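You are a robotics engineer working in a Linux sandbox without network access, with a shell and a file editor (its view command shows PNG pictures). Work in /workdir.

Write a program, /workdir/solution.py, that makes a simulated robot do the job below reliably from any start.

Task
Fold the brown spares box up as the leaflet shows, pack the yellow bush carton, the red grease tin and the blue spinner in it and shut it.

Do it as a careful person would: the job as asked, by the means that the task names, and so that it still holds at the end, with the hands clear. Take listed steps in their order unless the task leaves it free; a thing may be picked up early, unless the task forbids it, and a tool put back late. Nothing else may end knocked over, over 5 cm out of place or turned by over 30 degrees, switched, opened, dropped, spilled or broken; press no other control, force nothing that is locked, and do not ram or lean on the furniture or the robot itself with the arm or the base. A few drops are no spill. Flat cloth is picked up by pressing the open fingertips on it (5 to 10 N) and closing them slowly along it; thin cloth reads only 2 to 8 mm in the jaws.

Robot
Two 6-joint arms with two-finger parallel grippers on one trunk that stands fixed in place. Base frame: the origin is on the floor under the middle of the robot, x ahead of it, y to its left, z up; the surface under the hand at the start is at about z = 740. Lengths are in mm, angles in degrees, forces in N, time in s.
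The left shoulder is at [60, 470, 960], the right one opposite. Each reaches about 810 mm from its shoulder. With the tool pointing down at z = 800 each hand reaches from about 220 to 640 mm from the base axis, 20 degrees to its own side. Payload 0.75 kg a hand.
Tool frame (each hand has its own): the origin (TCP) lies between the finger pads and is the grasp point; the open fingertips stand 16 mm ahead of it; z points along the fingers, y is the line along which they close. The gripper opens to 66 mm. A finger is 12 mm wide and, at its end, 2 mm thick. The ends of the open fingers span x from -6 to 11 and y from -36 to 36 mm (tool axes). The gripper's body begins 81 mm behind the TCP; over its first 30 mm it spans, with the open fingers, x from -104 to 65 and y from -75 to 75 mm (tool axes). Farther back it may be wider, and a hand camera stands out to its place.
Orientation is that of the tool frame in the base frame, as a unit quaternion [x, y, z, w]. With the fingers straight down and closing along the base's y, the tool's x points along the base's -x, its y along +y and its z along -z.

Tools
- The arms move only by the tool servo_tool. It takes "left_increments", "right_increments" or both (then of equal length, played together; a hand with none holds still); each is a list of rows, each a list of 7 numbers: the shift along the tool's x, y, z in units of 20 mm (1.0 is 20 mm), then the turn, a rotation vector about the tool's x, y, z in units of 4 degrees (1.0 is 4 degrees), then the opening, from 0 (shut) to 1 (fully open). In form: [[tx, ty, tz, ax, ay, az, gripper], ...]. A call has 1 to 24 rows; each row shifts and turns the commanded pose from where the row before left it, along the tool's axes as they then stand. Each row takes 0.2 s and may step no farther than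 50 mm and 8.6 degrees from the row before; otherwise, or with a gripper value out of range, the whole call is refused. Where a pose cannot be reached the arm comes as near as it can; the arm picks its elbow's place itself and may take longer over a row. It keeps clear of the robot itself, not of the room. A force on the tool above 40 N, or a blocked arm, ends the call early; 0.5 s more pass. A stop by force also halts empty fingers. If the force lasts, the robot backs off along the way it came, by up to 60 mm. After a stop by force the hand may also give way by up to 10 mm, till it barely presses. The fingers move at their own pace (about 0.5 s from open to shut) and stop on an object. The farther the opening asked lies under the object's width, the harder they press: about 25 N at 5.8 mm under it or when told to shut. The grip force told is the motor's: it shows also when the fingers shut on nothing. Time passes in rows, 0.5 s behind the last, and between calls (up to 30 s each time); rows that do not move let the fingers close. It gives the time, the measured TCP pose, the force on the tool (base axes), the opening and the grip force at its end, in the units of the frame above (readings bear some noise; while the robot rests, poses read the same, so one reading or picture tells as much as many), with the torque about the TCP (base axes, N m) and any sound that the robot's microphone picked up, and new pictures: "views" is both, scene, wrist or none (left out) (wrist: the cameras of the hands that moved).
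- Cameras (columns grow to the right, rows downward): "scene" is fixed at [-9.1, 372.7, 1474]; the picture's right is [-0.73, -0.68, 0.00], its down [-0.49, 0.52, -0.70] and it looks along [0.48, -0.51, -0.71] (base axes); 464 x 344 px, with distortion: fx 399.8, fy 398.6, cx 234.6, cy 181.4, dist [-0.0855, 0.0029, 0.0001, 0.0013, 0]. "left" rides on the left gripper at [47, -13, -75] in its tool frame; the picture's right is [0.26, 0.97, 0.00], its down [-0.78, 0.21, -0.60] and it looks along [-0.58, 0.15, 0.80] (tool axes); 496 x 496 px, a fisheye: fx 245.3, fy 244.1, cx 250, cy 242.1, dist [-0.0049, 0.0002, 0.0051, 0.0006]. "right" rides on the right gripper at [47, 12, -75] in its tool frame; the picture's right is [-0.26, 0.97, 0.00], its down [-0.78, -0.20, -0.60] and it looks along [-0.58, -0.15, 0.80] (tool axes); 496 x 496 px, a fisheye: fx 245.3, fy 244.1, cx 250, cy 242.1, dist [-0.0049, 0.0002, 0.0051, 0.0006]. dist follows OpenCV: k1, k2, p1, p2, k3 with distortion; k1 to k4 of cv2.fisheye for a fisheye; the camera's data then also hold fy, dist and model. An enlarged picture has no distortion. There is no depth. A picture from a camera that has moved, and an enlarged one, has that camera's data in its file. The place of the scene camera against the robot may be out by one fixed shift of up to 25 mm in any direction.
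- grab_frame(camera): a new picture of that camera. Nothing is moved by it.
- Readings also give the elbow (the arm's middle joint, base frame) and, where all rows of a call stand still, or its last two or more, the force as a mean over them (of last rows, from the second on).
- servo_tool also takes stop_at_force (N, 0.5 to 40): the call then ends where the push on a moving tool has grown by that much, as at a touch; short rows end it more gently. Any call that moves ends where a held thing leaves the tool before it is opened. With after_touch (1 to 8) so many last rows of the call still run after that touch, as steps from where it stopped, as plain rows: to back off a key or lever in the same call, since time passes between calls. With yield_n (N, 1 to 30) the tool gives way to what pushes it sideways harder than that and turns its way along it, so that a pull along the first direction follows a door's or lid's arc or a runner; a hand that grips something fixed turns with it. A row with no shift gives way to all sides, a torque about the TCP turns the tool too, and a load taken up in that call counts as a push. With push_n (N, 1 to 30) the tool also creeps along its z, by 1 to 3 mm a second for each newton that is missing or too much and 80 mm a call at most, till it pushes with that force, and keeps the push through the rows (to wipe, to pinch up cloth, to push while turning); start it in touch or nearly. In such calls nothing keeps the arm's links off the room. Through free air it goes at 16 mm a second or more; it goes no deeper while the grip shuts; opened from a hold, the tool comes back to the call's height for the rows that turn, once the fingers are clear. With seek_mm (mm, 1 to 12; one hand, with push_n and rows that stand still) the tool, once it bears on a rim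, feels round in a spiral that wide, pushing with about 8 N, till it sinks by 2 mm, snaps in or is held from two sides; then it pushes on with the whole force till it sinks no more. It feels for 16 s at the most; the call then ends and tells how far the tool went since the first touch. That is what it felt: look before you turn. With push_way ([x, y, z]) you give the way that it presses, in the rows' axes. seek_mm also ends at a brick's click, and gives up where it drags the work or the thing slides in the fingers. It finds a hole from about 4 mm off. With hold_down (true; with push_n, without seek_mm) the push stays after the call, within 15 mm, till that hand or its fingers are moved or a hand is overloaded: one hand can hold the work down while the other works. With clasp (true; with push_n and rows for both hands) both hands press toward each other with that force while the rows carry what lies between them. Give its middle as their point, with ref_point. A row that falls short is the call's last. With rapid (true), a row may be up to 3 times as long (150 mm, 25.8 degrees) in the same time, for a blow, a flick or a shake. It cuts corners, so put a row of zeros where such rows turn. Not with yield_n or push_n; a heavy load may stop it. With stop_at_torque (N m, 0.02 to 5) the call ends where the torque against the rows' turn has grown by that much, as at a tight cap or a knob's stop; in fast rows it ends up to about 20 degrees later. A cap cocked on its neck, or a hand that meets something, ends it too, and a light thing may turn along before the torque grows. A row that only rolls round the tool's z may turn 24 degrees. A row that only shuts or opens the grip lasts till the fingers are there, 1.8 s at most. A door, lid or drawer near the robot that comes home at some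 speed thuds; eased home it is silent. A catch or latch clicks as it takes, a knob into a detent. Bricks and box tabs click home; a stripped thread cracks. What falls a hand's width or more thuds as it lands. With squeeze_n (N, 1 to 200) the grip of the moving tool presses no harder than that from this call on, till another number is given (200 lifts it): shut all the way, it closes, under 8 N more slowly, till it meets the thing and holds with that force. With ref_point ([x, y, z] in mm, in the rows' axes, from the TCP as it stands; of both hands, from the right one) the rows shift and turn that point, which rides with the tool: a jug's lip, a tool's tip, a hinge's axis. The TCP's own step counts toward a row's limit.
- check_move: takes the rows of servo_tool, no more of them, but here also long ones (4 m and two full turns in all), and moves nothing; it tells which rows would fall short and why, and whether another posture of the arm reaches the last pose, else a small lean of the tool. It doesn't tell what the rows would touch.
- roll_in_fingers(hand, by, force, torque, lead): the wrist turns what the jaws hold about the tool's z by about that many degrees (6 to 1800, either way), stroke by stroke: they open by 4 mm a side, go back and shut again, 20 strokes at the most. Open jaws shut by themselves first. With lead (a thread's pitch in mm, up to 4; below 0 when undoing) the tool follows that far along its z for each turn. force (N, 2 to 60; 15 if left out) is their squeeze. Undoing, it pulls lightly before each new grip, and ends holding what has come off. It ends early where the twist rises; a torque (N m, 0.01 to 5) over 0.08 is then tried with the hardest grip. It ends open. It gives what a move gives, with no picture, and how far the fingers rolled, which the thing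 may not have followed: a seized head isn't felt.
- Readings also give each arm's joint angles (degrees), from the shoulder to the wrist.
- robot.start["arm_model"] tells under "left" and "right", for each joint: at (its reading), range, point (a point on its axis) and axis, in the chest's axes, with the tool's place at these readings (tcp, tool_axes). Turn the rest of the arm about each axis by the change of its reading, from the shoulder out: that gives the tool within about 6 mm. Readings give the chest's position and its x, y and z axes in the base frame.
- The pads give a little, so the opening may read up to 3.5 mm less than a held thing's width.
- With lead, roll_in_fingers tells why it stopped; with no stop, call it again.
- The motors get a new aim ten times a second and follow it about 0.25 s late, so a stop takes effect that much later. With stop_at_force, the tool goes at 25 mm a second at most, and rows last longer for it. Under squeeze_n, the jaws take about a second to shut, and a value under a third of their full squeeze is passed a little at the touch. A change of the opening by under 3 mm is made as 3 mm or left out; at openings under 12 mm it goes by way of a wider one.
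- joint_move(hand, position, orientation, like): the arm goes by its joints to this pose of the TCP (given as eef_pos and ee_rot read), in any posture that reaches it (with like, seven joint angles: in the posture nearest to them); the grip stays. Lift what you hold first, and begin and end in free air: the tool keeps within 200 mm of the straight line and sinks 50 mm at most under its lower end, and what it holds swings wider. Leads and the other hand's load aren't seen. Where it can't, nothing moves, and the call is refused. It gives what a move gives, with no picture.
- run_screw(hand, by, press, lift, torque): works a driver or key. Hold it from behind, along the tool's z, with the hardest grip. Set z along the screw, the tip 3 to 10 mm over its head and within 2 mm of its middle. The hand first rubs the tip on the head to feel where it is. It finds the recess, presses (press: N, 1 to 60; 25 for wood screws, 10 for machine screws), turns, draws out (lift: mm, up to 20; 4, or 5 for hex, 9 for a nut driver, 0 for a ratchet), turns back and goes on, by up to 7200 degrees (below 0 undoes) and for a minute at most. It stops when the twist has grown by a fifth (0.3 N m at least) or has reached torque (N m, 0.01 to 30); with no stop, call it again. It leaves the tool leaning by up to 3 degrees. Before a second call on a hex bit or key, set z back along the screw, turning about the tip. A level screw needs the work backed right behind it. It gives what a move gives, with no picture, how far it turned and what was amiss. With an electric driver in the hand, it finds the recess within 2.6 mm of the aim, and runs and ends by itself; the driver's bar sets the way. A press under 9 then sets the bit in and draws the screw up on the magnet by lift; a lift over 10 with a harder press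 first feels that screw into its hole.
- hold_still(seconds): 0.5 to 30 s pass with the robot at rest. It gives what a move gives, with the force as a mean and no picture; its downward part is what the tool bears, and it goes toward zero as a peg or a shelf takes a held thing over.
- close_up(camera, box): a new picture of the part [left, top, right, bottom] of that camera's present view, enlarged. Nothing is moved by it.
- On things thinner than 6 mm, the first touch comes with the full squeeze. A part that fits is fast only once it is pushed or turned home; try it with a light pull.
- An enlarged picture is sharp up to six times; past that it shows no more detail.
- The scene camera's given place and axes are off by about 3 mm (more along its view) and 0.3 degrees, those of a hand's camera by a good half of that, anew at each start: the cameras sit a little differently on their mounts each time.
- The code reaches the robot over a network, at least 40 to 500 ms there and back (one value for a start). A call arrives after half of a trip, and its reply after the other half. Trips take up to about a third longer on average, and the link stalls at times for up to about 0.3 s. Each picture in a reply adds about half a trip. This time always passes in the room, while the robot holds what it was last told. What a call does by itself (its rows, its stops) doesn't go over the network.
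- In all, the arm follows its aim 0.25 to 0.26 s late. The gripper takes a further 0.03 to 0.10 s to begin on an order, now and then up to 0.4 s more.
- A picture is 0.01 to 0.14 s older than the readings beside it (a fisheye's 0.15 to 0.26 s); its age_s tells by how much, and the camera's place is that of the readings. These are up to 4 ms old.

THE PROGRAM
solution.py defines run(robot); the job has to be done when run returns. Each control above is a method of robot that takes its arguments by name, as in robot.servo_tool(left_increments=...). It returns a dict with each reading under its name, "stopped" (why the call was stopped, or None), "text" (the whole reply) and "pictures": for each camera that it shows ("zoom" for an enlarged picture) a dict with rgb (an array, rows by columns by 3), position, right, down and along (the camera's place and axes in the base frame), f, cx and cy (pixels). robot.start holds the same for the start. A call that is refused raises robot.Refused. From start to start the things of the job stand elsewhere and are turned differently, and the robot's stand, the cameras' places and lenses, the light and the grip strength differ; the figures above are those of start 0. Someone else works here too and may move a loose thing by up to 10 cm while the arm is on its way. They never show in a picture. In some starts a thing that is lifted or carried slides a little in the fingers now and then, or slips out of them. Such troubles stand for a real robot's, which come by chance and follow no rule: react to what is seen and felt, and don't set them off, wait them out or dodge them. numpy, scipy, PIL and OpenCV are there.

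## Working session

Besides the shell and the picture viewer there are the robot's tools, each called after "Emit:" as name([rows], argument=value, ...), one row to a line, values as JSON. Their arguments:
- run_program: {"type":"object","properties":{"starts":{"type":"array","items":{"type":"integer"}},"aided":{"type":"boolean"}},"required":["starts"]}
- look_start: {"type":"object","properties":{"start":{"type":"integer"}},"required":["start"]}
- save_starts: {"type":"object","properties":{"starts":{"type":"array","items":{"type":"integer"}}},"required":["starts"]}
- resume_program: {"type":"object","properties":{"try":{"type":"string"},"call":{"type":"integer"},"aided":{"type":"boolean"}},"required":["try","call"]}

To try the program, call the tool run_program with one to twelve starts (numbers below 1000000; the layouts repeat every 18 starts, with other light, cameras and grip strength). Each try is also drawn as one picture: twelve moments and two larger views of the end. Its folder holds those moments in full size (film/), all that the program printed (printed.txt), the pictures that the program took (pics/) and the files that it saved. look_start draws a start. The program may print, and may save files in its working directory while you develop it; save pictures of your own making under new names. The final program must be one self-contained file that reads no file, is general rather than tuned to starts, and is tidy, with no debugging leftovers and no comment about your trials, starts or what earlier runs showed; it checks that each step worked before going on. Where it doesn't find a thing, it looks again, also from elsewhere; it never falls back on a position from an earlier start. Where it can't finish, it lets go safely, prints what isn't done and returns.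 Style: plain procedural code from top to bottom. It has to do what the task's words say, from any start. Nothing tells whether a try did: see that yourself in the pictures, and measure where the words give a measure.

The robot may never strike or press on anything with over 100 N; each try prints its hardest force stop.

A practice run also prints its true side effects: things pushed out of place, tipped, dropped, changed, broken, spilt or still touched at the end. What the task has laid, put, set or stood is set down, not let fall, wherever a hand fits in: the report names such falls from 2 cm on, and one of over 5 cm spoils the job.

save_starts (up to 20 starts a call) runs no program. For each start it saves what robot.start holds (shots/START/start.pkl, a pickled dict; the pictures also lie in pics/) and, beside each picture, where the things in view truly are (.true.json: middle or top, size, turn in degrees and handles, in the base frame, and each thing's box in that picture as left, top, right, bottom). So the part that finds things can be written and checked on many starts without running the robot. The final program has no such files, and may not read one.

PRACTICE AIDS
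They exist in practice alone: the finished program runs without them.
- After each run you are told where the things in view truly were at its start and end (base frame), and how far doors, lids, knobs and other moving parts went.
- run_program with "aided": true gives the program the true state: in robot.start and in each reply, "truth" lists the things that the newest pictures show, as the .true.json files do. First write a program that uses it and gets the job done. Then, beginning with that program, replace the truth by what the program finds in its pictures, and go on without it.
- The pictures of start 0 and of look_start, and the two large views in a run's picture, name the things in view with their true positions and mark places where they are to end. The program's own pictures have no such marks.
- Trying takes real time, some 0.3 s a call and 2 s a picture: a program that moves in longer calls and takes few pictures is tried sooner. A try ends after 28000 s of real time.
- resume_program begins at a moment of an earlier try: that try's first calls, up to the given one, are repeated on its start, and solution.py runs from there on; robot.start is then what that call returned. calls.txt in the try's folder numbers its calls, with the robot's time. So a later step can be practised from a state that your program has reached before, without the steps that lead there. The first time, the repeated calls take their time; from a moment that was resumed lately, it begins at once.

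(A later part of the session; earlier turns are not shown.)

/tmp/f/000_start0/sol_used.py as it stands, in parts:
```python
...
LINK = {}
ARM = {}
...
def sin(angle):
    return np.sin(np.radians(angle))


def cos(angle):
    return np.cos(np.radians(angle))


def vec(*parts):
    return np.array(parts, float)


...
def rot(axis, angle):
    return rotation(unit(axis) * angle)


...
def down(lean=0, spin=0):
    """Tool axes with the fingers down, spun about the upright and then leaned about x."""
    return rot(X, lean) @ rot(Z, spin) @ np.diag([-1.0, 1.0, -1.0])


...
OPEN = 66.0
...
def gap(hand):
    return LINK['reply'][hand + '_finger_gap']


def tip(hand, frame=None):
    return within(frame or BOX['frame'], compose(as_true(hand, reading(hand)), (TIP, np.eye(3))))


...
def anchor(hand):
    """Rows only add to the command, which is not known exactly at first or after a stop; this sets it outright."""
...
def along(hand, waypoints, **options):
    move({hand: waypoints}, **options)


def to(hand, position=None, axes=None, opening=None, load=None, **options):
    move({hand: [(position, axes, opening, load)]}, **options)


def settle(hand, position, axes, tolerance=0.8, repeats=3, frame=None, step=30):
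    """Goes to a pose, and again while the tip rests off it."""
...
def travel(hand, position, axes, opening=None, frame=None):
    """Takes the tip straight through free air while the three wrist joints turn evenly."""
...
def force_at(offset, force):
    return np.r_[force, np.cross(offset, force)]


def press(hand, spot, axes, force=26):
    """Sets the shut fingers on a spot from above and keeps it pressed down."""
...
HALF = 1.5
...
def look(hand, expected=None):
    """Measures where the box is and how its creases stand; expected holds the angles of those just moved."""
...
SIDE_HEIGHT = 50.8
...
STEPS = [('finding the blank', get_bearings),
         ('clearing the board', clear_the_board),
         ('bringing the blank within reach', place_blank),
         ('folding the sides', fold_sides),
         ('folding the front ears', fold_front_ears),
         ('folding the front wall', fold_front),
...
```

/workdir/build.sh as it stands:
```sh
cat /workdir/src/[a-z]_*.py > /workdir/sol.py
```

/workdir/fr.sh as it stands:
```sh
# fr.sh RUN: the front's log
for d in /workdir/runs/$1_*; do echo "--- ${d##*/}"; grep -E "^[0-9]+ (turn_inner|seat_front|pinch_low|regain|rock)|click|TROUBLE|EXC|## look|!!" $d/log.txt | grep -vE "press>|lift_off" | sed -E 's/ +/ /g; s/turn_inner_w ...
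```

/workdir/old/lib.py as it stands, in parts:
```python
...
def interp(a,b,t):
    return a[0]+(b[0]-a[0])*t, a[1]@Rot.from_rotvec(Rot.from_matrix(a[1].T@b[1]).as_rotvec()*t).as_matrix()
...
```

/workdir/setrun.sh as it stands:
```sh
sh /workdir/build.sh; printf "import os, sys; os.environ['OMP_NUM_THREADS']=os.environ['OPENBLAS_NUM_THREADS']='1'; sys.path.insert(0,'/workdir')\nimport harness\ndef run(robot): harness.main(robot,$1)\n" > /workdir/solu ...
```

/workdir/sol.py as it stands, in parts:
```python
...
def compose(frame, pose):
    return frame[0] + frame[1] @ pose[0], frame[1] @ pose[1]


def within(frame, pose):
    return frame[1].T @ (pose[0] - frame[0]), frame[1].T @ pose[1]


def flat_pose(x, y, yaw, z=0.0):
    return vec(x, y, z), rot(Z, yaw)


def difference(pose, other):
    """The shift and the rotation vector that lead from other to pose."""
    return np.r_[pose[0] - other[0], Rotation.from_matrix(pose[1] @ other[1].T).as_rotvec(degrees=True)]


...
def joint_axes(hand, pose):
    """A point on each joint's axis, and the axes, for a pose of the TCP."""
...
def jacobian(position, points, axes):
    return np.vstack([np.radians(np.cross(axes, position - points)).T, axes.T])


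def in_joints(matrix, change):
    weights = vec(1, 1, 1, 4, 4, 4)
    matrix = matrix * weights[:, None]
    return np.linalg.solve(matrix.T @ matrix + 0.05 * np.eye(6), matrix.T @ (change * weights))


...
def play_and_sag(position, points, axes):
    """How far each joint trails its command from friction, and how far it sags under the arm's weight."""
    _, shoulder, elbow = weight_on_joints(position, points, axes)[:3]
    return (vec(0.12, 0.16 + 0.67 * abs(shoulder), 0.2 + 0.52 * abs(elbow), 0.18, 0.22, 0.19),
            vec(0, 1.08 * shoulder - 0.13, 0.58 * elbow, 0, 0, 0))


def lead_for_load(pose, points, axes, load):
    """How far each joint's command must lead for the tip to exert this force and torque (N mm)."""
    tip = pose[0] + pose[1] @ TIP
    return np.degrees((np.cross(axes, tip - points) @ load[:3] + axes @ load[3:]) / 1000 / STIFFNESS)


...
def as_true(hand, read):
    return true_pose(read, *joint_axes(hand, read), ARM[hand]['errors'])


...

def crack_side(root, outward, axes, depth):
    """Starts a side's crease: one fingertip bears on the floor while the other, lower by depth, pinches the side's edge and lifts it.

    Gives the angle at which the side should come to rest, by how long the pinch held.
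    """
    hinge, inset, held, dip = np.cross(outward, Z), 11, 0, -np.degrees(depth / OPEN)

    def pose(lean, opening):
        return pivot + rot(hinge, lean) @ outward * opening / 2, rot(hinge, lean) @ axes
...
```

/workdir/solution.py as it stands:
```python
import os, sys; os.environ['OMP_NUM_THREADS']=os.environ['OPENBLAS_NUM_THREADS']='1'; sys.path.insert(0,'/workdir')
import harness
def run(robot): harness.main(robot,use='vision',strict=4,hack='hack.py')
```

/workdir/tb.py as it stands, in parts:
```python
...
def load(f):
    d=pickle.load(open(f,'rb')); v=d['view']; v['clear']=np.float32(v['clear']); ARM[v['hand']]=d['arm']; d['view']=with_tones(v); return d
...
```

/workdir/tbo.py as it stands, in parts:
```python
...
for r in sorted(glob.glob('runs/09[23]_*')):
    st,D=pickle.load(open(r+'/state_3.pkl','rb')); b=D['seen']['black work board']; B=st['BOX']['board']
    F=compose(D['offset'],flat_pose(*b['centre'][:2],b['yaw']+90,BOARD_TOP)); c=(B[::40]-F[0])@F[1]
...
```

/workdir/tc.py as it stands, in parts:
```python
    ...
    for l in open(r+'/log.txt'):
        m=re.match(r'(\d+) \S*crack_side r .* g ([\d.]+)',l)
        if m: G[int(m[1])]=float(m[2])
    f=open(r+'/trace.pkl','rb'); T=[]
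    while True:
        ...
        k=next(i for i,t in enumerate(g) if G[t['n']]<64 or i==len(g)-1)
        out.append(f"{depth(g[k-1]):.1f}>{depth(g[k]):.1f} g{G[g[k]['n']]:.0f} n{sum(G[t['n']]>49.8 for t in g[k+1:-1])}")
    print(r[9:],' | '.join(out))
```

```bash
cd /workdir && cat > tc2.py <<'EOF'
"""tc2.py RUNGLOB side [max]: finger places in crack attempts (box frame)"""
import sys,glob,pickle,re; from sol import *
np.set_printoptions(precision=1,suppress=True,linewidth=220)
for r in sorted(glob.glob('runs/'+sys.argv[1])):
    try: st=pickle.load(open(r+'/state_3.pkl','rb'))[0]
    except FileNotFoundError: continue
    ARM.update(st['ARM']); G={}; FR={}; fr=None
    for l in open(r+'/log.txt'):
        m=re.match(r'## look \d+ . True.*?\[ *([-\d.]+) +([-\d.]+) *\] ([-\d.]+) err',l)
        if m: fr=flat_pose(*map(float,m.groups()),FLOOR)
        m=re.match(r'(\d+) \S*crack_side r .* g ([\d.]+)',l)
        if m: G[int(m[1])]=float(m[2]); FR[int(m[1])]=fr
    f=open(r+'/trace.pkl','rb'); T=[]
    while True:
        try: t=pickle.load(f)
        except EOFError: break
        if t['where'].endswith('crack_side') and t['hand']=='right' and t['n'] in G: T.append(t)
    groups=[]
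    for t in T:
        if groups and t['n']-groups[-1][-1]['n']<=1: groups[-1].append(t)
        else: groups.append([t])
    c=0
    for j,g in enumerate(groups):
        p,R=as_true('right',g[0]['read']); side=1 if p[0]>400 else -1
        if side!=int(sys.argv[2]): continue
        if len(sys.argv)>3 and j%int(sys.argv[3]): continue
        def fing(t):
            p,R=within(FR[t['n']],compose(as_true('right',t['read']),(TIP,np.eye(3)))); c=R[:,1]*np.sign(R[0,1]*side)
            return p-c*G[t['n']]/2,p+c*G[t['n']]/2
        k=next(i for i,t in enumerate(g) if G[t['n']]<64 or i==len(g)-1)
        s=lambda t:' '.join(f"{abs(q[0]):.1f}/{q[2]:.1f}" for q in fing(t))
        print(r[5:].replace('start',''),j,s(g[k-1]),'>',s(g[k]),'>',s(g[k+1]) if k+1<len(g) else '',f"y{fing(g[k])[0][1]:.0f}",'F',np.round(g[k]['F']),f"n{sum(G[t['n']]>49.8 for t in g[k+1:-1])}")
EOF
export OMP_NUM_THREADS=1; python3 tc2.py '095_start7' -1 4; python3 tc2.py '095_start13' -1 5;  python3 tc2.py '095_start[25]*' -1; python3 tc2.py '095_start1[067]' -1; python3 tc2.py '093_start[1346]' -1
```

```text
095_7 0 71.6/0.7 137.7/-1.5 > 72.7/0.9 130.4/-1.1 > 75.5/1.0 114.9/2.3 y-48 F [ 2.  8. 20.] n0
095_7 4 71.7/0.8 137.8/-1.0 > 72.8/0.8 130.5/-0.7 > 76.6/0.9 120.0/2.7 y-51 F [ 3.  8. 18.] n0
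095_7 8 72.0/0.7 138.0/-2.2 > 73.4/0.7 130.2/-2.2 > 76.7/1.0 119.5/2.5 y-50 F [ 6. 14. 19.] n0
095_7 12 73.0/0.8 139.0/-1.7 > 74.8/0.8 130.1/-1.8 > 78.6/1.1 119.2/2.7 y-49 F [ 4. 10. 16.] n0
095_7 16 73.2/0.6 139.2/-2.1 > 76.2/0.9 129.9/-1.7 > 75.1/61.4 140.9/61.8 y-56 F [ 6. 14. 16.] n0
095_7 20 74.7/0.8 140.8/-1.4 > 78.1/0.8 130.4/-1.3 > 77.9/62.2 144.0/62.5 y-56 F [ 8. 15. 17.] n0
095_7 24 76.2/0.8 142.2/-1.4 > 82.1/0.6 129.9/-1.0 > 80.2/64.6 146.3/65.1 y-61 F [ 7. 13. 16.] n0
095_7 28 74.2/0.9 140.2/-2.1 > 78.2/1.0 130.3/-1.6 > 76.5/62.7 142.6/63.0 y-58 F [ 8. 15. 15.] n0
095_7 32 75.3/0.9 141.3/-1.8 > 79.5/0.7 130.1/-1.7 > 77.9/64.0 143.7/63.9 y-60 F [ 7. 13. 16.] n0
095_7 36 74.7/0.7 140.8/-1.8 > 78.4/0.9 130.1/-1.7 > 76.4/63.8 141.9/64.3 y-58 F [ 7. 14. 17.] n0
095_7 40 73.1/0.9 139.1/-1.3 > 77.2/0.6 130.4/-1.5 > 75.3/63.4 141.4/63.4 y-60 F [ 2.  7. 16.] n0
095_7 44 75.6/0.7 141.6/-1.9 > 80.4/0.8 130.1/-1.3 > 77.1/63.4 142.6/63.6 y-61 F [ 6. 13. 17.] n0
095_13 0 72.3/1.5 138.2/-0.7 > 73.0/1.5 131.4/-0.6 > 75.5/1.4 122.8/3.1 y-48 F [ 4.  9. 19.] n0
095_13 5 73.6/1.5 139.0/-1.4 > 80.0/1.6 138.6/-1.2 > 80.3/1.8 131.6/3.3 y-51 F [ 4. 16. 22.] n1
095_13 10 71.3/1.6 136.4/-1.4 > 79.2/1.5 136.2/-1.3 > 80.0/1.9 130.3/3.2 y-50 F [ 2. 13. 22.] n1
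095_13 15 73.3/1.2 138.7/-1.7 > 80.5/1.4 138.4/-1.5 > 80.6/1.7 129.0/3.3 y-52 F [ 3. 13. 19.] n0
095_13 20 73.9/1.6 138.9/-1.4 > 80.2/1.6 138.9/-1.5 > 80.0/1.7 127.3/3.1 y-50 F [-0. 10. 21.] n0
095_13 25 72.4/1.3 137.4/-1.6 > 80.2/1.4 137.0/-1.5 > 80.4/1.5 127.7/3.0 y-51 F [ 5. 19. 22.] n0
095_13 30 73.1/1.6 138.3/-1.3 > 79.1/1.3 137.8/-1.3 > 79.9/1.9 131.4/3.4 y-50 F [ 4. 17. 23.] n1
095_20 0 71.9/1.6 137.9/-0.7 > 72.2/1.7 134.0/-0.5 > 72.1/1.9 133.7/3.1 y-46 F [ 2.  7. 22.] n9
095_21 0 72.1/0.9 138.0/-1.3 > 72.8/0.9 131.4/-1.4 > 75.0/1.2 131.0/3.4 y-49 F [ 2.  7. 17.] n8
095_22 0 70.9/1.7 136.9/-0.8 > 72.0/1.7 130.1/-0.6 > 72.4/1.7 129.5/3.2 y-46 F [ 0.  5. 19.] n6
095_23 0 70.1/2.6 136.0/0.3 > 70.9/2.6 132.2/0.3 > 70.8/2.3 132.1/3.7 y-47 F [-0.  5. 19.] n9
095_24 0 72.6/1.2 138.6/-1.0 > 73.4/1.2 133.8/-0.7 > 74.3/1.5 133.9/3.4 y-47 F [ 1.  5. 20.] n9
095_26 0 72.2/1.8 138.2/-0.7 > 72.9/1.9 132.6/-0.4 > 76.1/2.1 127.6/3.8 y-46 F [ 5. 10. 18.] n1
095_26 1 71.4/1.8 137.3/-1.0 > 71.8/1.9 132.5/-1.0 > 72.7/2.0 132.1/3.8 y-48 F [ 2.  4. 18.] n9
095_5 0 70.8/2.5 136.6/0.2 > 71.7/2.4 131.8/0.1 > 72.6/2.4 131.4/3.8 y-46 F [ 4. 13. 18.] n5
095_5 1 71.5/2.8 136.9/0.2 > 79.4/2.5 136.2/0.0 > 81.9/2.6 131.3/4.1 y-49 F [ 3. 16. 23.] n0
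095_5 2 70.8/2.5 136.8/0.2 > 72.1/2.5 131.0/0.2 > 73.7/2.7 130.5/4.3 y-46 F [ 5. 13. 21.] n9
095_10 0 71.3/1.2 137.3/-1.2 > 71.9/1.2 132.1/-1.0 > 72.8/1.4 132.1/2.8 y-47 F [ 4. 14. 17.] n6
095_16 0 70.6/2.0 136.5/-0.3 > 71.3/2.0 132.0/-0.2 > 72.3/2.2 131.7/4.3 y-48 F [-0.  3. 18.] n9
095_17 0 71.6/1.3 137.4/-1.2 > 72.2/1.3 134.2/-1.1 > 72.3/1.5 133.5/3.2 y-46 F [ 1.  8. 21.] n9
093_1 0 71.6/0.9 137.6/-1.4 > 72.7/0.7 130.8/-1.4 > 72.8/1.2 130.5/2.8 y-47 F [ 1.  5. 17.] n7
093_3 0 72.2/0.8 138.2/-0.8 > 72.6/0.9 133.5/-0.7 > 72.6/1.2 133.4/2.9 y-48 F [ 3. 10. 24.] n2
093_3 1 73.2/0.7 139.1/-0.9 > 73.9/0.8 133.9/-0.8 > 76.0/1.1 123.5/2.6 y-48 F [ 5. 11. 20.] n0
093_3 2 72.2/0.8 138.1/-0.7 > 72.6/0.9 134.0/-0.9 > 73.9/1.1 133.8/2.9 y-48 F [ 3. 10. 20.] n5
093_3 3 72.6/0.6 138.6/-1.2 > 73.3/0.8 133.0/-0.9 > 75.9/1.2 132.8/3.1 y-49 F [ 7. 16. 19.] n9
093_4 0 69.8/1.5 135.8/-0.6 > 70.3/1.4 132.0/-0.5 > 70.3/1.5 132.0/2.8 y-45 F [-1.  4. 25.] n3
093_4 1 70.9/1.4 136.9/-0.6 > 71.1/1.6 131.9/-0.3 > 71.2/1.7 131.9/3.0 y-48 F [ 1.  9. 18.] n3
093_4 2 71.0/1.4 137.0/-0.7 > 71.4/1.4 131.9/-0.7 > 72.1/1.6 131.9/3.0 y-48 F [ 4. 11. 20.] n4
093_4 3 70.3/1.4 136.4/-0.8 > 70.8/1.5 132.1/-0.7 > 70.7/1.8 131.9/3.1 y-45 F [-0.  6. 21.] n9
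093_6 0 73.4/1.2 139.3/-0.4 > 73.7/1.2 132.0/-0.4 > 76.0/1.5 123.7/3.3 y-50 F [ 6. 14. 18.] n0
093_6 1 72.3/1.1 138.3/-0.5 > 73.2/1.0 132.3/-0.7 > 75.9/1.5 120.8/3.0 y-48 F [ 5. 10. 21.] n0
093_6 2 71.8/1.2 137.7/-0.6 > 72.2/1.2 131.9/-0.4 > 73.0/1.5 131.9/3.5 y-47 F [-2.  2. 19.] n9
```

```bash
cd /workdir && cat > tc3.py <<'EOF'
import sys,glob,pickle,re; from sol import *
np.set_printoptions(precision=1,suppress=True,linewidth=220)
r='runs/'+sys.argv[1]; f=open(r+'/trace.pkl','rb'); T=[]
while True:
    try: t=pickle.load(f)
    except EOFError: break
    if t['hand']=='right' and re.search(sys.argv[2],t['where']): T.append(t)
for t in T[int(sys.argv[3]):int(sys.argv[4]):int(sys.argv[5])]:
    J=joint_axes('right',t['read']); M=jacobian(t['read'][0],*J); sl,sg=play_and_sag(t['read'][0],*J)
    d=difference(t['cmd'],t['read'])
    print(t['n'],t['where'][-22:],t['read'][0].round(),'cmd-read',d,'j',np.round(in_joints(M,d)-sg-lead_for_load(t['read'],*J,t['load']),2).tolist(),'F',np.round(t['F']),t['anchored'])
EOF
export OMP_NUM_THREADS=1; python3 tc3.py 095_start7 'fold_side>look>travel' 0 60 4; python3 tc3.py 095_start7 'crack_side' 0 10 1;  python3 tc3.py 095_start7 'crack_side' 300 322 1; grep -c anchor runs/095_start7/log.txt
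```

```text
248 fold_side>look>travel [388. -85. 912.] cmd-read [ 2.8  5.7  7.3  0.9 -0.7 -0.2] j [0.24, 1.07, -0.8, 0.08, -0.08, 0.45] F [-7. -8.  1.] True
297 fold_side>look>travel [387. -85. 912.] cmd-read [ 4.3  4.  21.1  1.7 -2.1  0. ] j [0.06, -0.74, -0.49, -0.2, -0.07, 0.11] F [ 3.  4. -5.] True
350 fold_side>look>travel [387. -86. 913.] cmd-read [ 4.3  4.1 19.9  1.9 -1.7 -0.2] j [-0.06, -0.54, -0.54, 0.2, 0.01, 0.1] F [ 4.  4. -5.] True
406 fold_side>look>travel [387. -89. 912.] cmd-read [ 5.3  6.6 20.9  1.5 -2.2 -0.3] j [0.36, -0.35, -1.18, -0.8, 0.01, 1.07] F [ 3.  4. -6.] True
464 fold_side>look>travel [387. -89. 912.] cmd-read [ 5.   5.9 20.7  1.7 -2.1  0.2] j [0.16, -0.36, -1.06, -0.24, 0.17, 0.1] F [ 3.  2. -7.] True
511 fold_side>look>travel [388. -90. 913.] cmd-read [ 3.5  6.4 20.   1.5 -2.1 -0.2] j [0.46, -0.44, -0.84, -0.65, -0.11, 0.98] F [ 6.  5. -5.] True
567 fold_side>look>travel [387. -91. 915.] cmd-read [ 5.   6.2 18.2  1.6 -2.2 -0.2] j [0.3, -0.21, -0.83, -0.47, -0.41, 0.64] F [ 2.  1. -6.] True
624 fold_side>look>travel [387. -91. 915.] cmd-read [ 5.3  6.7 18.2  2.1 -2.2 -0.1] j [0.17, -0.22, -0.67, 0.15, -0.71, 0.0] F [ 3.  2. -6.] True
680 fold_side>look>travel [389. -91. 916.] cmd-read [ 3.7  5.9 17.   1.7 -1.9 -0.1] j [0.28, -0.21, -0.53, -0.07, -0.49, 0.27] F [ 4.  3. -5.] True
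727 fold_side>look>travel [387. -93. 916.] cmd-read [ 5.5  6.5 16.8  1.8 -1.9 -0.1] j [0.14, 0.04, -0.88, 0.08, -0.44, 0.1] F [ 0.  0. -6.] True
784 fold_side>look>travel [387. -94. 914.] cmd-read [ 4.8  7.6 18.7  1.7 -2.3  0. ] j [0.43, -0.14, -1.03, -0.42, -0.36, 0.5] F [ 2.  1. -7.] True
840 fold_side>look>travel [387. -94. 915.] cmd-read [ 4.5  7.2 17.5  1.8 -1.9 -0.3] j [0.32, -0.08, -0.83, -0.05, -0.49, 0.52] F [ 4.  3. -5.] True
897 fold_side>look>travel [387. -97. 914.] cmd-read [ 4.7  9.2 18.8  1.6 -2.2 -0. ] j [0.59, 0.01, -1.32, -0.49, -0.27, 0.8] F [ 2.  1. -6.] True
261 side>crack_side>travel [288. -48. 836.] cmd-read [ 2.6  4.7  4.6  0.5 -0.5 -0.1] j [0.11, 1.22, -0.76, -0.36, 0.27, 0.4] F [-2. -6.  2.] True
262 side>crack_side>settle [287. -49. 769.] cmd-read [ 1.1  2.1  2.1  0.3 -0.2 -0. ] j [0.02, 1.12, -0.09, -0.04, 0.05, 0.06] F [1. 1. 5.] True
263 side>crack_side>settle [288. -48. 767.] cmd-read [ 3.4  4.4  5.6  0.7 -0.6 -0.2] j [-0.0, 0.9, -0.46, -0.37, 0.1, 0.49] F [-5. -9.  3.] True
264 side>crack_side>settle [289. -47. 768.] cmd-read [ 5.6  7.3 15.   1.8 -1.1 -0.2] j [-0.14, -0.28, -0.32, -0.12, -0.07, 0.1] F [ 1.  4. -4.] True
265 side>crack_side>settle [288. -49. 770.] cmd-read [ 3.9  5.4 15.4  1.6 -0.7  0. ] j [-0.17, -0.52, 0.01, 0.28, 0.2, -0.37] F [ 5. 10. -7.] True
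266 side>crack_side>settle [288. -48. 770.] cmd-read [ 4.2  5.3  5.1  0.8 -0.7  0. ] j [-0.06, 1.09, -0.69, -0.31, 0.04, 0.12] F [-5. -8.  4.] True
267 fold_side>crack_side [287. -49. 763.] cmd-read [-11.3 -18.9 -19.4  -3.9   2.7  -1.9] j [0.02, -0.07, -0.05, -0.09, -0.36, 1.09] F [ 6. 12. 18.] True
268 fold_side>crack_side [290. -51. 764.] cmd-read [ -3.6 -21.  -19.5  -3.6   2.2  -2.7] j [0.25, 0.02, 0.14, -0.28, -0.53, 1.37] F [ 2.  8. 20.] True
269 fold_side>crack_side [298. -55. 765.] cmd-read [ -5.3 -16.5 -16.2  -3.1   2.1  -1.9] j [0.85, 0.01, -0.04, -0.08, -0.0, 0.87] F [-0.  2. 19.] True
270 fold_side>crack_side [286. -50. 828.] cmd-read [ 3.8  7.  17.1  2.1 -1.2  0.1] j [0.01, -0.53, -0.31, 0.0, -0.12, -0.08] F [ 4.  7. -5.] True
661 side>crack_side>settle [288. -55. 771.] cmd-read [ 2.9  7.7  2.3  0.5 -0.7 -0.1] j [0.31, 1.68, -1.23, -0.65, 0.16, 0.91] F [-2. -4.  2.] True
662 side>crack_side>settle [288. -55. 772.] cmd-read [ 3.1  8.7  2.1  0.9 -1.  -0.1] j [0.38, 1.68, -1.1, -0.75, -0.43, 0.97] F [-5. -9.  2.] True
663 fold_side>crack_side [284. -61. 764.] cmd-read [ -8.5 -13.6 -19.6  -3.3   2.1  -2.4] j [0.12, 0.53, -0.85, -0.49, -0.86, 2.13] F [ 7. 12. 15.] True
664 fold_side>crack_side [284. -61. 764.] cmd-read [ -8.5 -13.7 -19.3  -3.1   2.   -2.7] j [0.14, 0.42, -0.67, -0.56, -1.1, 2.47] F [ 9. 15. 15.] True
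665 fold_side>crack_side [287. -69. 764.] cmd-read [ -4.1 -13.6 -18.4  -3.    1.8  -2.4] j [0.71, 0.63, -0.93, -0.51, -0.55, 1.76] F [ 9. 14. 16.] True
666 fold_side>crack_side [282. -64. 828.] cmd-read [ 7.3 10.5 14.2  1.9 -1.2 -0.2] j [-0.12, 0.49, -1.62, -0.1, 0.29, 0.12] F [ 0.  1. -7.] True
670 side>crack_side>travel [288. -59. 836.] cmd-read [ 1.7  7.3  1.3  0.8 -0.8 -0.5] j [0.46, 1.63, -0.75, -0.64, -0.52, 1.32] F [-3. -6.  2.] True
671 side>crack_side>settle [289. -57. 773.] cmd-read [ 1.5  9.9  2.   1.  -0.7 -0.3] j [0.54, 1.74, -1.18, -0.45, -0.37, 1.16] F [-1. -6.  3.] True
672 side>crack_side>settle [287. -53. 773.] cmd-read [ 1.7  8.6  1.8  0.7 -0.5 -0.4] j [0.41, 1.78, -1.26, -0.34, 0.04, 1.07] F [-2. -1.  2.] True
673 side>crack_side>settle [288. -56. 773.] cmd-read [ 4.   7.9  2.   0.7 -0.5 -0.2] j [0.1, 1.79, -1.36, -0.24, 0.1, 0.51] F [-4. -6.  2.] True
674 side>crack_side>settle [289. -55. 773.] cmd-read [ 2.9  8.1  1.9  1.  -0.6 -0.2] j [0.19, 1.65, -0.98, -0.1, -0.43, 0.49] F [-5. -8.  3.] True
675 side>crack_side>settle [289. -52. 773.] cmd-read [ 2.4  7.7  1.6  0.8 -0.5 -0.4] j [0.28, 1.69, -1.02, -0.33, -0.22, 0.94] F [ 0. -2.  1.] True
676 fold_side>crack_side [285. -60. 764.] cmd-read [ -9.1 -14.6 -19.5  -3.7   2.4  -2. ] j [0.12, 0.55, -1.03, -0.47, -0.33, 1.66] F [10. 17. 16.] True
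677 fold_side>crack_side [285. -60. 763.] cmd-read [ -9.1 -14.3 -19.5  -3.5   2.3  -2.5] j [0.18, 0.5, -0.91, -0.57, -0.56, 2.24] F [ 9. 14. 14.] True
678 fold_side>crack_side [288. -67. 764.] cmd-read [ -3.9 -15.4 -18.9  -3.3   2.1  -2.6] j [0.55, 0.62, -0.89, -0.35, -0.34, 1.62] F [ 8. 15. 15.] True
679 fold_side>crack_side [284. -63. 826.] cmd-read [ 5.9 10.1 15.6  2.1 -1.3 -0.2] j [0.05, 0.07, -1.2, -0.2, 0.06, 0.4] F [ 2.  2. -9.] True
683 side>crack_side>travel [289. -55. 840.] cmd-read [ 2.9  7.6  1.7  0.5 -0.7 -0.5] j [0.33, 1.86, -1.24, -0.59, -0.03, 1.12] F [-1. -5.  3.] True
684 side>crack_side>settle [286. -56. 772.] cmd-read [ 3.3  9.6  2.8  1.  -0.6 -0.3] j [0.27, 1.72, -1.39, -0.17, -0.12, 0.73] F [-3. -8.  4.] True
685 side>crack_side>settle [287. -56. 771.] cmd-read [ 3.9  7.2  2.8  0.8 -0.6 -0.3] j [0.09, 1.55, -1.09, -0.3, -0.03, 0.57] F [-4. -8.  3.] True
686 side>crack_side>settle [289. -55. 772.] cmd-read [ 4.7  6.9  2.4  0.8 -0.7 -0.4] j [0.02, 1.64, -1.12, -0.43, -0.09, 0.77] F [-2. -5.  4.] True
687 side>crack_side>settle [288. -55. 772.] cmd-read [ 3.4  7.3  1.7  0.7 -0.7 -0.2] j [0.2, 1.68, -1.04, -0.45, -0.21, 0.67] F [-4. -9.  3.] True
688 side>crack_side>settle [289. -54. 773.] cmd-read [ 3.   8.   1.9  0.8 -0.7 -0.2] j [0.29, 1.7, -1.12, -0.51, -0.21, 0.82] F [-2. -3.  3.] True
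2
```

```bash
cd /workdir && export OMP_NUM_THREADS=1; python3 tc2.py '095_*' 1 | cut -c1-130;  grep -h "== step [3-9]\|== step 10" runs/095_start7/log.txt runs/095_start13/log.txt; cat hack.py | head -30; python3 tc3.py 095_start13 'crack_side' 0 34 1 | cut -c1-200 | grep -v "settle\|travel"
```

```text
095_10 1 70.3/4.7 136.0/2.7 > 70.8/4.6 132.4/2.6 > 70.4/4.3 131.7/5.9 y-55 F [10.  7. 22.] n8
095_16 1 71.3/2.9 136.6/0.7 > 71.0/2.9 132.7/0.7 > 70.9/3.0 132.3/4.0 y-57 F [21. 16. 19.] n8
095_17 1 70.0/3.4 135.5/1.4 > 70.3/3.5 130.7/1.5 > 69.9/3.4 130.0/4.8 y-55 F [20. 15. 20.] n8
095_20 1 71.6/3.0 137.2/1.3 > 71.3/3.0 130.5/1.0 > 70.9/3.2 130.1/4.6 y-55 F [19. 12. 24.] n8
095_21 1 69.6/3.4 135.3/1.2 > 69.7/3.2 133.2/1.2 > 69.4/3.3 132.8/4.6 y-56 F [17. 13. 19.] n8
095_22 1 72.5/3.7 137.2/1.9 > 72.0/3.7 133.6/1.5 > 72.1/3.6 133.3/5.7 y-56 F [19. 14. 19.] n8
095_23 1 69.7/2.9 135.1/0.9 > 69.2/3.0 131.5/0.8 > 69.3/3.1 131.5/4.8 y-56 F [19. 14. 20.] n9
095_24 1 72.0/3.5 136.5/1.3 > 72.0/3.4 130.5/1.1 > 72.0/3.5 130.1/5.0 y-55 F [ 1. -0. 20.] n9
095_26 2 69.0/3.2 135.0/1.3 > 68.9/3.2 132.0/1.4 > 68.4/3.3 131.6/4.9 y-56 F [22. 14. 21.] n6
095_26 3 68.5/3.2 134.5/1.2 > 68.4/3.3 130.1/1.6 > 68.2/3.2 129.6/4.7 y-56 F [20. 14. 20.] n9
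095_5 3 71.5/2.6 136.4/0.9 > 71.3/2.9 131.9/0.8 > 71.1/2.8 131.7/4.7 y-55 F [10.  8. 22.] n5
095_5 4 68.0/2.8 132.0/4.6 > 67.5/3.1 130.9/9.4 > 67.2/3.3 129.5/13.9 y-57 F [20. 15. 19.] n7
== step 3 folding the sides call 247 t 364.4 cpu 17
== step 3 folding the sides call 228 t 347.0 cpu 16
# development only: provoke the recovery paths on some start numbers
START=int(os.path.basename(os.getcwd()).split('start')[1])
PLAN={20:[('rock_pinch',1)],
      21:[('shut_lid',4,'left')],
      23:[('fold_wing',9),('fold_tuck',6)],
      24:[('sweep_side',8),('fold_ear',6),('raise_front',22),('fold_back',22)],
      26:[('set_down',1),('roll_front',9)]}.get(START,[])
COUNT={}
if PLAN: D['strict']=len(PLAN)+3
if START==22:
    for n,p in (('blue spinner',(52,-5)),('yellow bush carton',(-28,44))): P.THINGS[n]=(*P.THINGS[n][:3],p)
@patch('move')
def _(old,w,*a,**k):
    names=[f.name for f in traceback.extract_stack() if f.filename=='sol_used.py']
    for item in list(PLAN):
        if item[0] in names and (len(item)<3 or list(w)==[item[2]] and names[-2]==item[0]):
            COUNT[item]=COUNT.get(item,0)+1
            if COUNT[item]>=item[1]: PLAN.remove(item); P.need(False,'INJECTED in '+item[0])
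    old(w,*a,**k)
245 fold_side>crack_side [290. -48. 765.] cmd-read [-11.  -18.8 -20.5  -3.8   2.8  -2.3] j [-0.04, 0.03, 0.0, -0.03, -0.62, 1.45] F [ 6.  7. 16.] True
246 fold_side>crack_side [293. -49. 765.] cmd-read [ -3.6 -20.9 -19.5  -3.5   2.3  -3.1] j [0.23, -0.01, 0.14, -0.17, -0.52, 1.63] F [ 4.  9. 19.] True
247 fold_side>crack_side [298. -53. 766.] cmd-read [ -2.1 -16.8 -16.3  -3.    2.   -2.3] j [0.51, 0.1, -0.19, -0.05, -0.13, 0.92] F [ 1.  2. 17.] True
248 fold_side>crack_side [289. -50. 828.] cmd-read [ 3.6  8.2 19.2  2.1 -1.3  0. ] j [0.17, -0.63, -0.58, -0.18, 0.16, 0.27] F [ 0.  0. -9.] True
257 fold_side>crack_side [289. -46. 765.] cmd-read [-11.1 -20.5 -20.6  -4.1   2.8  -1.8] j [-0.07, -0.07, 0.14, -0.19, -0.44, 1.03] F [ 8. 15. 16.] True
258 fold_side>crack_side [292. -49. 764.] cmd-read [ -3.1 -20.1 -19.2  -3.6   2.4  -2.9] j [0.21, 0.15, -0.27, -0.1, -0.17, 1.41] F [ 2.  6. 16.] True
259 fold_side>crack_side [293. -51. 766.] cmd-read [  1.4 -18.6 -16.9  -2.9   2.1  -2.4] j [-0.02, 0.2, -0.24, 0.27, -0.16, 0.2] F [-3.  1. 17.] True
260 fold_side>crack_side [295. -52. 768.] cmd-read [  4.  -16.2 -14.6  -2.8   1.9  -2.4] j [-0.0, 0.47, -0.87, -0.01, 0.67, 0.43] F [-4. -1. 17.] True
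261 fold_side>crack_side [296. -52. 769.] cmd-read [  7.  -14.3 -12.8  -1.9   1.3  -2.7] j [-0.05, 0.31, -0.41, 0.37, 0.04, 0.16] F [-5. -3. 19.] True
262 fold_side>crack_side [298. -52. 770.] cmd-read [  9.7 -13.5 -12.2  -1.8   1.2  -2.8] j [-0.16, 0.51, -0.83, 0.49, 0.65, 0.13] F [-7. -4. 19.] True
263 fold_side>crack_side [300. -53. 771.] cmd-read [ 10.8 -11.5 -11.2  -1.5   0.5  -2.7] j [-0.06, 0.44, -0.71, 0.28, 0.48, 0.4] F [-9. -8. 20.] True
264 fold_side>crack_side [302. -53. 772.] cmd-read [ 11.3  -9.9 -10.4  -1.2   0.4  -2.4] j [-0.18, 0.58, -0.87, 0.52, 0.75, 0.02] F [-11. -11.  21.] True
265 fold_side>crack_side [304. -53. 773.] cmd-read [ 11.7  -8.8 -10.5  -1.1  -0.1  -2.4] j [-0.14, 0.55, -0.82, 0.44, 0.71, 0.16] F [-11.  -9.  21.] True
266 fold_side>crack_side [306. -53. 773.] cmd-read [ 13.   -8.6 -11.3  -1.1  -0.2  -2.5] j [-0.19, 0.67, -0.97, 0.52, 0.94, 0.12] F [-12. -11.  24.] True
267 fold_side>crack_side [307. -53. 774.] cmd-read [ 14.4  -8.4 -12.5  -1.   -0.4  -2.7] j [-0.29, 0.77, -1.0, 0.72, 0.99, 0.01] F [-13. -15.  26.] True
268 fold_side>crack_side [303. -52. 778.] cmd-read [ -7.1   6.8  82.3   2.2 -35.1   1.3] j [9.13, -27.65, 27.26, -17.93, -29.73, 5.66] F [-2. -3.  0.] True
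294 fold_side>crack_side [289. -49. 765.] cmd-read [-11.8 -17.8 -20.4  -3.7   2.9  -2.3] j [0.07, 0.09, -0.12, 0.15, -0.56, 1.46] F [ 6. 10. 16.] True
295 fold_side>crack_side [293. -51. 765.] cmd-read [ -5.  -20.  -19.7  -3.4   2.3  -3. ] j [0.42, 0.0, 0.22, -0.22, -0.7, 1.83] F [ 6. 14. 18.] True
296 fold_side>crack_side [290. -49. 826.] cmd-read [ 3.8  7.  18.2  2.2 -0.9 -0.4] j [-0.1, -0.64, -0.33, 0.38, 0.02, 0.09] F [ 0.  0. -7.] True
```

```bash
cd /workdir && cp hack.py hack_faults.py && cp -r src old/src_095 && cat > hack_crack.py <<'EOF'
SRC='''
def crack_test(root, outward, axes, depth, squeeze=10, push=4, side_load=0, bear=26, leans=(2,6,10), lift=6):
    hinge, inset, held, dip = np.cross(outward, Z), 11, -9, -np.degrees(depth / OPEN)
    def pose(lean, opening):
        return pivot + rot(hinge, lean) @ outward * opening / 2, rot(hinge, lean) @ axes
    def closing_line():
        closing = tip('right')[1][:, 1]
        return closing * np.sign(closing @ outward)
    def fingers():
        p=tip('right')[0]; return np.r_[p-closing_line()*gap('right')/2, p+closing_line()*gap('right')/2]
    pivot = root - inset * outward + (HALF + 5 * abs(axes[2, 0])) * Z
    bearing = force_at(-outward * OPEN / 2, -bear * Z + side_load * Y)
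    position, tilted = pose(dip, OPEN)
    travel('right', position + 30 * Z, tilted, OPEN)
    ARM['right']['anchored'] = False
    anchor('right')
    settle('right', position + 4 * Z, tilted, repeats=3)
    along('right', [(position, tilted), (position, tilted, None, 0.3 * bearing), (position, tilted, None, bearing)], step=2)
    for _ in range(4):
        excess = -closing_line()[2] * OPEN - depth
        if abs(excess) < 0.3:
            break
        tilted = rot(hinge, 0.8 * np.degrees(excess / OPEN)) @ tilted
        to('right', position, tilted)
    pinch = SIDE_HEIGHT + inset - 0.5
    pivot = tip('right')[0] - closing_line() * OPEN / 2
    position = pose(dip, pinch)[0]
    f0=fingers(); out=[]
    to('right', position, tilted, 0, bearing + force_at(0 * Z, -0.8 * push * outward), squeeze_n=squeeze, rest=4)
    out.append(fingers()); G=LINK['reply']['right_gripper_force']
    if abs(gap('right') - pinch) < 6:
        pinch = gap('right')
        pivot, inset = tip('right')[0] - closing_line() * pinch / 2, pinch - SIDE_HEIGHT + 0.5
        for lean in leans:
            ease, turn = np.interp(lean, [14, 24], [1, 0.8]), rot(hinge, lean)
            position, tilted = pose(lean, inset * cos(lean) + np.sqrt(SIDE_HEIGHT ** 2 - (inset * sin(lean + 2)) ** 2) - 0.5)
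            lifting = force_at(turn @ outward * OPEN / 2, turn @ (np.interp(lean, [-2, 12, 25], [0, lift, 3]) * Z - push * ease * outward))
            to('right', position, tilted, 0, bearing * ease + lifting, rest=0)
            if gap('right') < SIDE_HEIGHT - 1:
                break
            out.append(fingers())
            held = lean
    position = position + closing_line() * ((OPEN - pinch) / 2 + 1)
    ARM['right']['opening'] = OPEN
    along('right', [(position, tilted, OPEN, 0.3 * bearing), (position + 3 * Z, tilted, OPEN, 0 * Z),
                    (position + 30 * Z, axes)], squeeze_n=200)
    return held, G, f0, out
'''
exec(compile(SRC,'sol_used.py','exec'),P.__dict__)
exec(open('/workdir/variants.py').read())
def test_sides():
    P.look('right'); P.press('left',P.vec(45,50,P.HALF),P.down(-35)); P.look('right')
    for i,v in enumerate(VARIANTS):
        v=dict(v); lean=v.pop('lean',8); depth=v.pop('depth',2.3)
        held,G,f0,out=P.crack_test(P.vec(-81.5,-45,0),-P.X,P.down(lean,-90),depth,**v)
        log('## TEST',VARIANTS[i],'held',held,'G',G,f0,'|',' '.join(str((f-f0).round(1)) for f in out[:1]+out[1:][-1:]))
        if i%3==2: P.look('right')
    raise SystemError('done')
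P.STEPS[3]=(P.STEPS[3][0],test_sides)
EOF
cat > variants.py <<'EOF'
VARIANTS=[{},dict(push=9),dict(squeeze=13),dict(side_load=5),dict(squeeze=13,push=9),dict(squeeze=7,push=9),dict(leans=(-1,0,1,2,4,6,10)),dict(push=9,side_load=5),dict(lean=0),dict(push=13),dict(push=9,bear=20),{}]
EOF
sh setrun.sh "use='vision',strict=1,first=3,resume=95,hack='hack_crack.py'"
```

```text
(no output)
```

Emit:
resume_program(try="095_start7", call=247, aided=true)

```text
start 7: the program ran to its end; ended at 578 s after 171 calls; force stops 0; side effects: spares box is still touched; picture: runs/096_start7/film.png
truly, at the start (base frame, mm): brown spares box middle [412.0, -138.0, 749.0], turned 179.0 degrees; yellow bush carton middle [554.0, 187.0, 758.0], turned 159.0 degrees; brown spares box inside top [412.0, -139.0, 751.0], turned 179.0 degrees; red grease tin middle [396.0, 172.0, 758.0], turned 46.0 degrees; blue spinner middle [527.0, 52.0, 758.0], turned -45.0 degrees; brown spares box right side middle [305.0, -136.0, 749.0], turned to -0.0 degrees (shut 90.0, open 0.0); brown spares box right front ear middle [307.0, -23.0, 749.0], turned to -0.0 degrees (shut 90.0, open 0.0); brown spares box front wall middle [414.0, -25.0, 749.0], turned to -0.0 degrees (shut 90.0, open 0.0); black work board middle [411.0, -184.0, 744.0], turned -91.0 degrees; brown spares box wall top middle [414.0, 3.0, 749.0], turned to -0.0 degrees (shut 90.0, open 0.0); brown spares box right back ear middle [303.0, -248.0, 749.0], turned to 0.0 degrees (shut 90.0, open 0.0); brown spares box back wall middle [410.0, -250.0, 749.0], turned to -0.0 degrees (shut 90.0, open 0.0); brown spares box inner wall middle [415.0, 32.0, 749.0], turned to 0.0 degrees (shut 90.0, open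 0.0); brown spares box left side middle [519.0, -139.0, 749.0], turned to -0.0 degrees (shut 90.0, open 0.0); brown spares box left front ear middle [521.0, -27.0, 749.0], turned to -0.0 degrees (shut 90.0, open 0.0); brown spares box left back ear middle [517.0, -251.0, 749.0], turned to 0.0 degrees (shut 90.0, open 0.0)
truly, at the end (base frame, mm): brown spares box middle [398.0, -6.0, 749.0], turned 179.0 degrees; yellow bush carton middle [323.0, 353.0, 750.0], turned 90.0 degrees; brown spares box inside top [398.0, -8.0, 751.0], turned 179.0 degrees; red grease tin middle [323.0, 427.0, 750.0], turned 46.0 degrees; blue spinner middle [322.0, 511.0, 750.0], turned 104.0 degrees; brown spares box front wall middle [401.0, 106.0, 749.0], turned to 0.1 degrees (shut 90.0, open 0.0); brown spares box left side middle [506.0, -8.0, 749.0], turned to 0.0 degrees (shut 90.0, open 0.0); brown spares box wall top middle [401.0, 135.0, 749.0], turned to -0.0 degrees (shut 90.0, open 0.0); brown spares box inner wall middle [402.0, 163.0, 749.0], turned to -0.0 degrees (shut 90.0, open 0.0); brown spares box right front ear middle [294.0, 108.0, 750.0], turned to 0.0 degrees (shut 90.0, open 0.0); brown spares box right side middle [291.0, -4.0, 750.0], turned to 1.3 degrees (shut 90.0, open 0.0); brown spares box back wall middle [396.0, -118.0, 749.0], turned to 0.0 degrees (shut 90.0, open 0.0); brown spares box left back ear middle [503.0, -120.0, 749.0], turned to 0.0 degrees (shut 90.0, open 0.0); brown spares box right back ear middle [289.0, -116.0, 750.0], turned to 0.0 degrees (shut 90.0, open 0.0); black work board middle [412.0, -185.0, 744.0], turned -91.0 degrees; brown spares box lid middle [394.0, -225.0, 749.0], turned to -0.0 degrees (shut 90.0, open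 0.0)
truly, parts that move: brown spares box right side turns from 90 (shut) to 0 (open) degrees: -0 at the start, -0.2 to 14.2 on the way, 1.3 at the end; brown spares box right front ear turns from 90 (shut) to 0 (open) degrees: -0 at the start, -0 to -0 on the way, 0 at the end; brown spares box front wall turns from 90 (shut) to 0 (open) degrees: -0 at the start, -0 to 0.1 on the way, 0.1 at the end; brown spares box wall top turns from 90 (shut) to 0 (open) degrees: -0 at the start, -0 to -0 on the way, -0 at the end; brown spares box right back ear turns from 90 (shut) to 0 (open) degrees: 0 at the start, 0 to 0 on the way, 0 at the end; brown spares box back wall turns from 90 (shut) to 0 (open) degrees: -0 at the start, -0 to -0 on the way, 0 at the end; brown spares box inner wall turns from 90 (shut) to 0 (open) degrees: 0 at the start, 0 to 0 on the way, -0 at the end; brown spares box left side turns from 90 (shut) to 0 (open) degrees: -0 at the start, -0 to 0.1 on the way, 0 at the end
```

```bash
cd /workdir; grep -E "## TEST|anchor|## look|EXC" runs/096_start7/log.txt | sed -E 's/ +/ /g' | cut -c1-220
```

```text
## look 250 r True 98 [392.2 -3.1] -1.9 err [-0.6 -0.3 0.1] 
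## look 261 r True 98 [392.3 -3. ] -1.9 err [-0.6 -0.2 0.1] 
 >> anchor right [ 0. -0.2 -1. -0. 0. -0.1]
## TEST {} held 10 G 9.5 [ -71.5 -46.4 0.8 -137.5 -47.8 -1.2] | [-0.8 -1.2 -0.2 7.6 -0.8 -0.2] [-2. -2.2 0.3 8.8 -1.3 11.6]
 >> anchor right [-0.2 0.2 -0.1 0. 0. 0. ]
## TEST {'push': 9} held 10 G 9.9 [ -71.7 -47.4 0.8 -137.8 -48.8 -1.2] | [-0.8 -1.8 0.3 7.9 -1.4 0.2] [-1.3 -2.4 0.6 9.5 -1.3 11.8]
 >> anchor right [ 0.3 0.8 0. -0. -0.2 -0. ]
## TEST {'squeeze': 13} held 10 G 11.0 [ -71.4 -47.5 0.8 -137.5 -49.2 -1.7] | [-0.6 -0.9 0.2 7.8 -0.6 0.1] [-2.1 -2.1 0.7 9.5 -0.7 12.4]
## look 302 r True 98 [392.6 -3.8] -1.7 err [-0.3 0.1 0. ] 
 >> anchor right [ 0.2 0.3 0.1 0.1 -0.1 -0. ]
## TEST {'side_load': 5} held 10 G 9.1 [ -71. -43.8 0.9 -137. -45.6 -1.5] | [-1. -0.8 0.2 6.9 -0.6 0.4] [-0.6 -0.8 0.5 11.5 0.4 11.4]
 >> anchor right [-0.8 -1.3 -1.6 -0.1 0.1 0. ]
## TEST {'squeeze': 13, 'push': 9} held 10 G 12.3 [ -72.7 -47.9 0.7 -138.8 -49.7 -1.3] | [-0.4 -1.2 0.2 8.9 -0.7 -0.1] [-0.9 -1.6 0.7 10.6 -0.4 11.8]
 >> anchor right [ 0.3 1.9 -0.2 0.1 -0.1 -0. ]
## TEST {'squeeze': 7, 'push': 9} held 10 G 4.1 [ -73. -47.6 0.6 -139.1 -49. -1.4] | [ 0.3 -1.4 0.4 9.3 -1. 0.1] [ 0. -2.4 0.8 10.8 -1.4 11.8]
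## look 341 r True 98 [393.2 -4.3] -1.6 err [-0.3 -0. 0.1] 
 >> anchor right [ 0.1 0.1 -0.1 0.2 -0. 0. ]
## TEST {'leans': (-1, 0, 1, 2, 4, 6, 10)} held 0 G 8.7 [ -71.7 -46.5 0.9 -137.8 -47.6 -1.1] | [-1.3 -2.2 0.1 7.4 -2.1 0.2] [-1.1 -2.4 0.2 7.6 -2.2 1.8]
 >> anchor right [0.1 0.1 0. 0. 0. 0. ]
## TEST {'push': 9, 'side_load': 5} held 10 G 8.5 [ -70.6 -44.7 0.7 -136.7 -45.8 -1.9] | [-0.5 -0.3 0.2 6.8 -0.4 0.2] [-0.3 -0. 0.7 8.2 0. 12.3]
 >> anchor right [0.1 0. 0.1 0. 0. 0. ]
## TEST {'lean': 0} held 10 G 9.2 [ -71.8 -47.1 0.2 -137.9 -48.1 -2. ] | [-0.4 -0.4 -0. 8. -0.3 -0.3] [-0.5 -0.2 0.5 9.2 0. 11.9]
## look 379 r True 97 [393.2 -4.6] -1.6 err [-0.6 0.1 0.1] 
 >> anchor right [ 0.3 0.5 -0.3 0.2 -0.1 -0.2]
## TEST {'push': 13} held 10 G 9.8 [ -72. -47.8 0.7 -138.1 -49.6 -1.4] | [-0.4 -1. 0.1 8.3 -0.3 -0.1] [ 0.2 -0.9 0.8 9.9 0. 11.8]
 >> anchor right [ 0.1 0.1 0.1 0.1 -0.1 -0. ]
## TEST {'push': 9, 'bear': 20} held 10 G 9.4 [ -70.8 -46.8 0.8 -136.8 -47.8 -1.4] | [-1.1 -2.1 0.2 7.6 -1.7 0.4] [-1.2 -2.4 0.9 8.7 -1.9 11.9]
 >> anchor right [ 0. 0.4 -0.6 0. 0. 0. ]
## TEST {} held -9 G 9.2 [ -72.5 -46.8 0.9 -138.5 -48.6 -1.4] | [-1. -1.8 0. 9.1 -1.2 0.1]
## look 418 r True 97 [393.6 -5.3] -1.4 err [-0.4 0.2 0.1] 
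## EXC SystemError('done') ['run:1823', 'attempt:1807']
```

```bash
cd /workdir && grep -E "^   >> 26[0-9]|^26[5-9] " runs/095_start13/log.txt | sed -E 's/ +/ /g' | cut -c1-220; grep -B6 -A2 -m1 "stopped in" runs/095_start26/log.txt | sed -E 's/ +/ /g' | cut -c1-220; grep -c '!!' runs/096_start7/log.txt; grep -h -i "force" runs/09[235]_*/log.txt | grep '>>' | cut -c1-170 | head
```

```text
265 fold_side>crack_side r [-99. -49. 14.] e [-0.1 -1.4 0.1] Fz 21 g 53.9 | box-0,-0,0 sN=30
266 fold_side>crack_side r [-98. -48. 15.] e [-0. -1.2 -0. ] Fz 24 g 53.4 | box-0,-0,0 sN=35
267 fold_side>crack_side r [-97. -48. 17.] e [-0.3 -1. 0.1] Fz 26 g 53.0 | box-0,-0,0 sN=39
 >> 268 stopped in row 2 (right hand): the force on the tool passed its limit at 44 N (the readings are from after the stop); the commanded pose is now the measured one
268 fold_side>crack_side r [-101. -47. 21.] e [ 0.1 -0.1 -58.8] Fz 0 g 59.7 | box-0,-0,0 sN=14
269 let_go l [51. 47. 11.] e [ 6.5 -5. 9.1] Fz -6 g 0.0 | box-0,-0,0 
411 fold_side>crack_side r [ 99. -57. 6.] e [-0.7 -0.2 -0.2] Fz 17 g 62.9 | box-0,0,-0 sF=9
412 fold_side>crack_side r [ 99. -57. 8.] e [-1.1 -0.3 -0.3] Fz 14 g 62.6 | box-0,0,-0 sF=14
413 fold_side>crack_side r [ 98. -57. 10.] e [-1.5 -0.4 -0.3] Fz 16 g 62.0 | box-0,0,-0 sF=19
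414 fold_side>crack_side r [ 97. -58. 13.] e [-1.7 -1.4 -0.3] Fz 16 g 61.1 | box-1,0,-0 sF=24
415 fold_side>crack_side r [ 96. -58. 14.] e [-1.9 -1.6 -0.3] Fz 16 g 60.1 | box-1,0,-0 sF=29
416 fold_side>crack_side r [ 72. -56. 3.] e [-24.4 0.1 -13.7] Fz 16 g 0.0 | box-1,0,-0 sF=9
 >> 417 stopped in row 3 (left hand): the force on the tool passed its limit at 40 N (the readings are from after the stop); the commanded pose is now the measured one
## TROUBLE 417 fold_side>crack_side a hand met something in its way
417 fold_side>crack_side r [ 92. -60. 18.] e [ -6.6 -3.5 -59.9] Fz 3 g 66.0 | box-1,0,-0 
0
   >> 557 stopped in row 3 (left hand): the force on the tool passed its limit at 51 N (the readings are from after the stop); the commanded pose is now the measured one
   >> 593 stopped in row 3 (left hand): the force on the tool passed its limit at 44 N (the readings are from after the stop); the commanded pose is now the measured one
   >> 554 stopped in row 3 (left hand): the force on the tool passed its limit at 40 N (the readings are from after the stop); the commanded pose is now the measured one
   >> 587 stopped in row 3 (left hand): the force on the tool passed its limit at 40 N (the readings are from after the stop); the commanded pose is now the measured one
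   >> 268 stopped in row 2 (right hand): the force on the tool passed its limit at 44 N (the readings are from after the stop); the commanded pose is now the measured one
   >> 485 stopped in row 2 (right hand): the force on the tool passed its limit at 43 N (the readings are from after the stop); the commanded pose is now the measured one
   >> 417 stopped in row 3 (left hand): the force on the tool passed its limit at 40 N (the readings are from after the stop); the commanded pose is now the measured one
```

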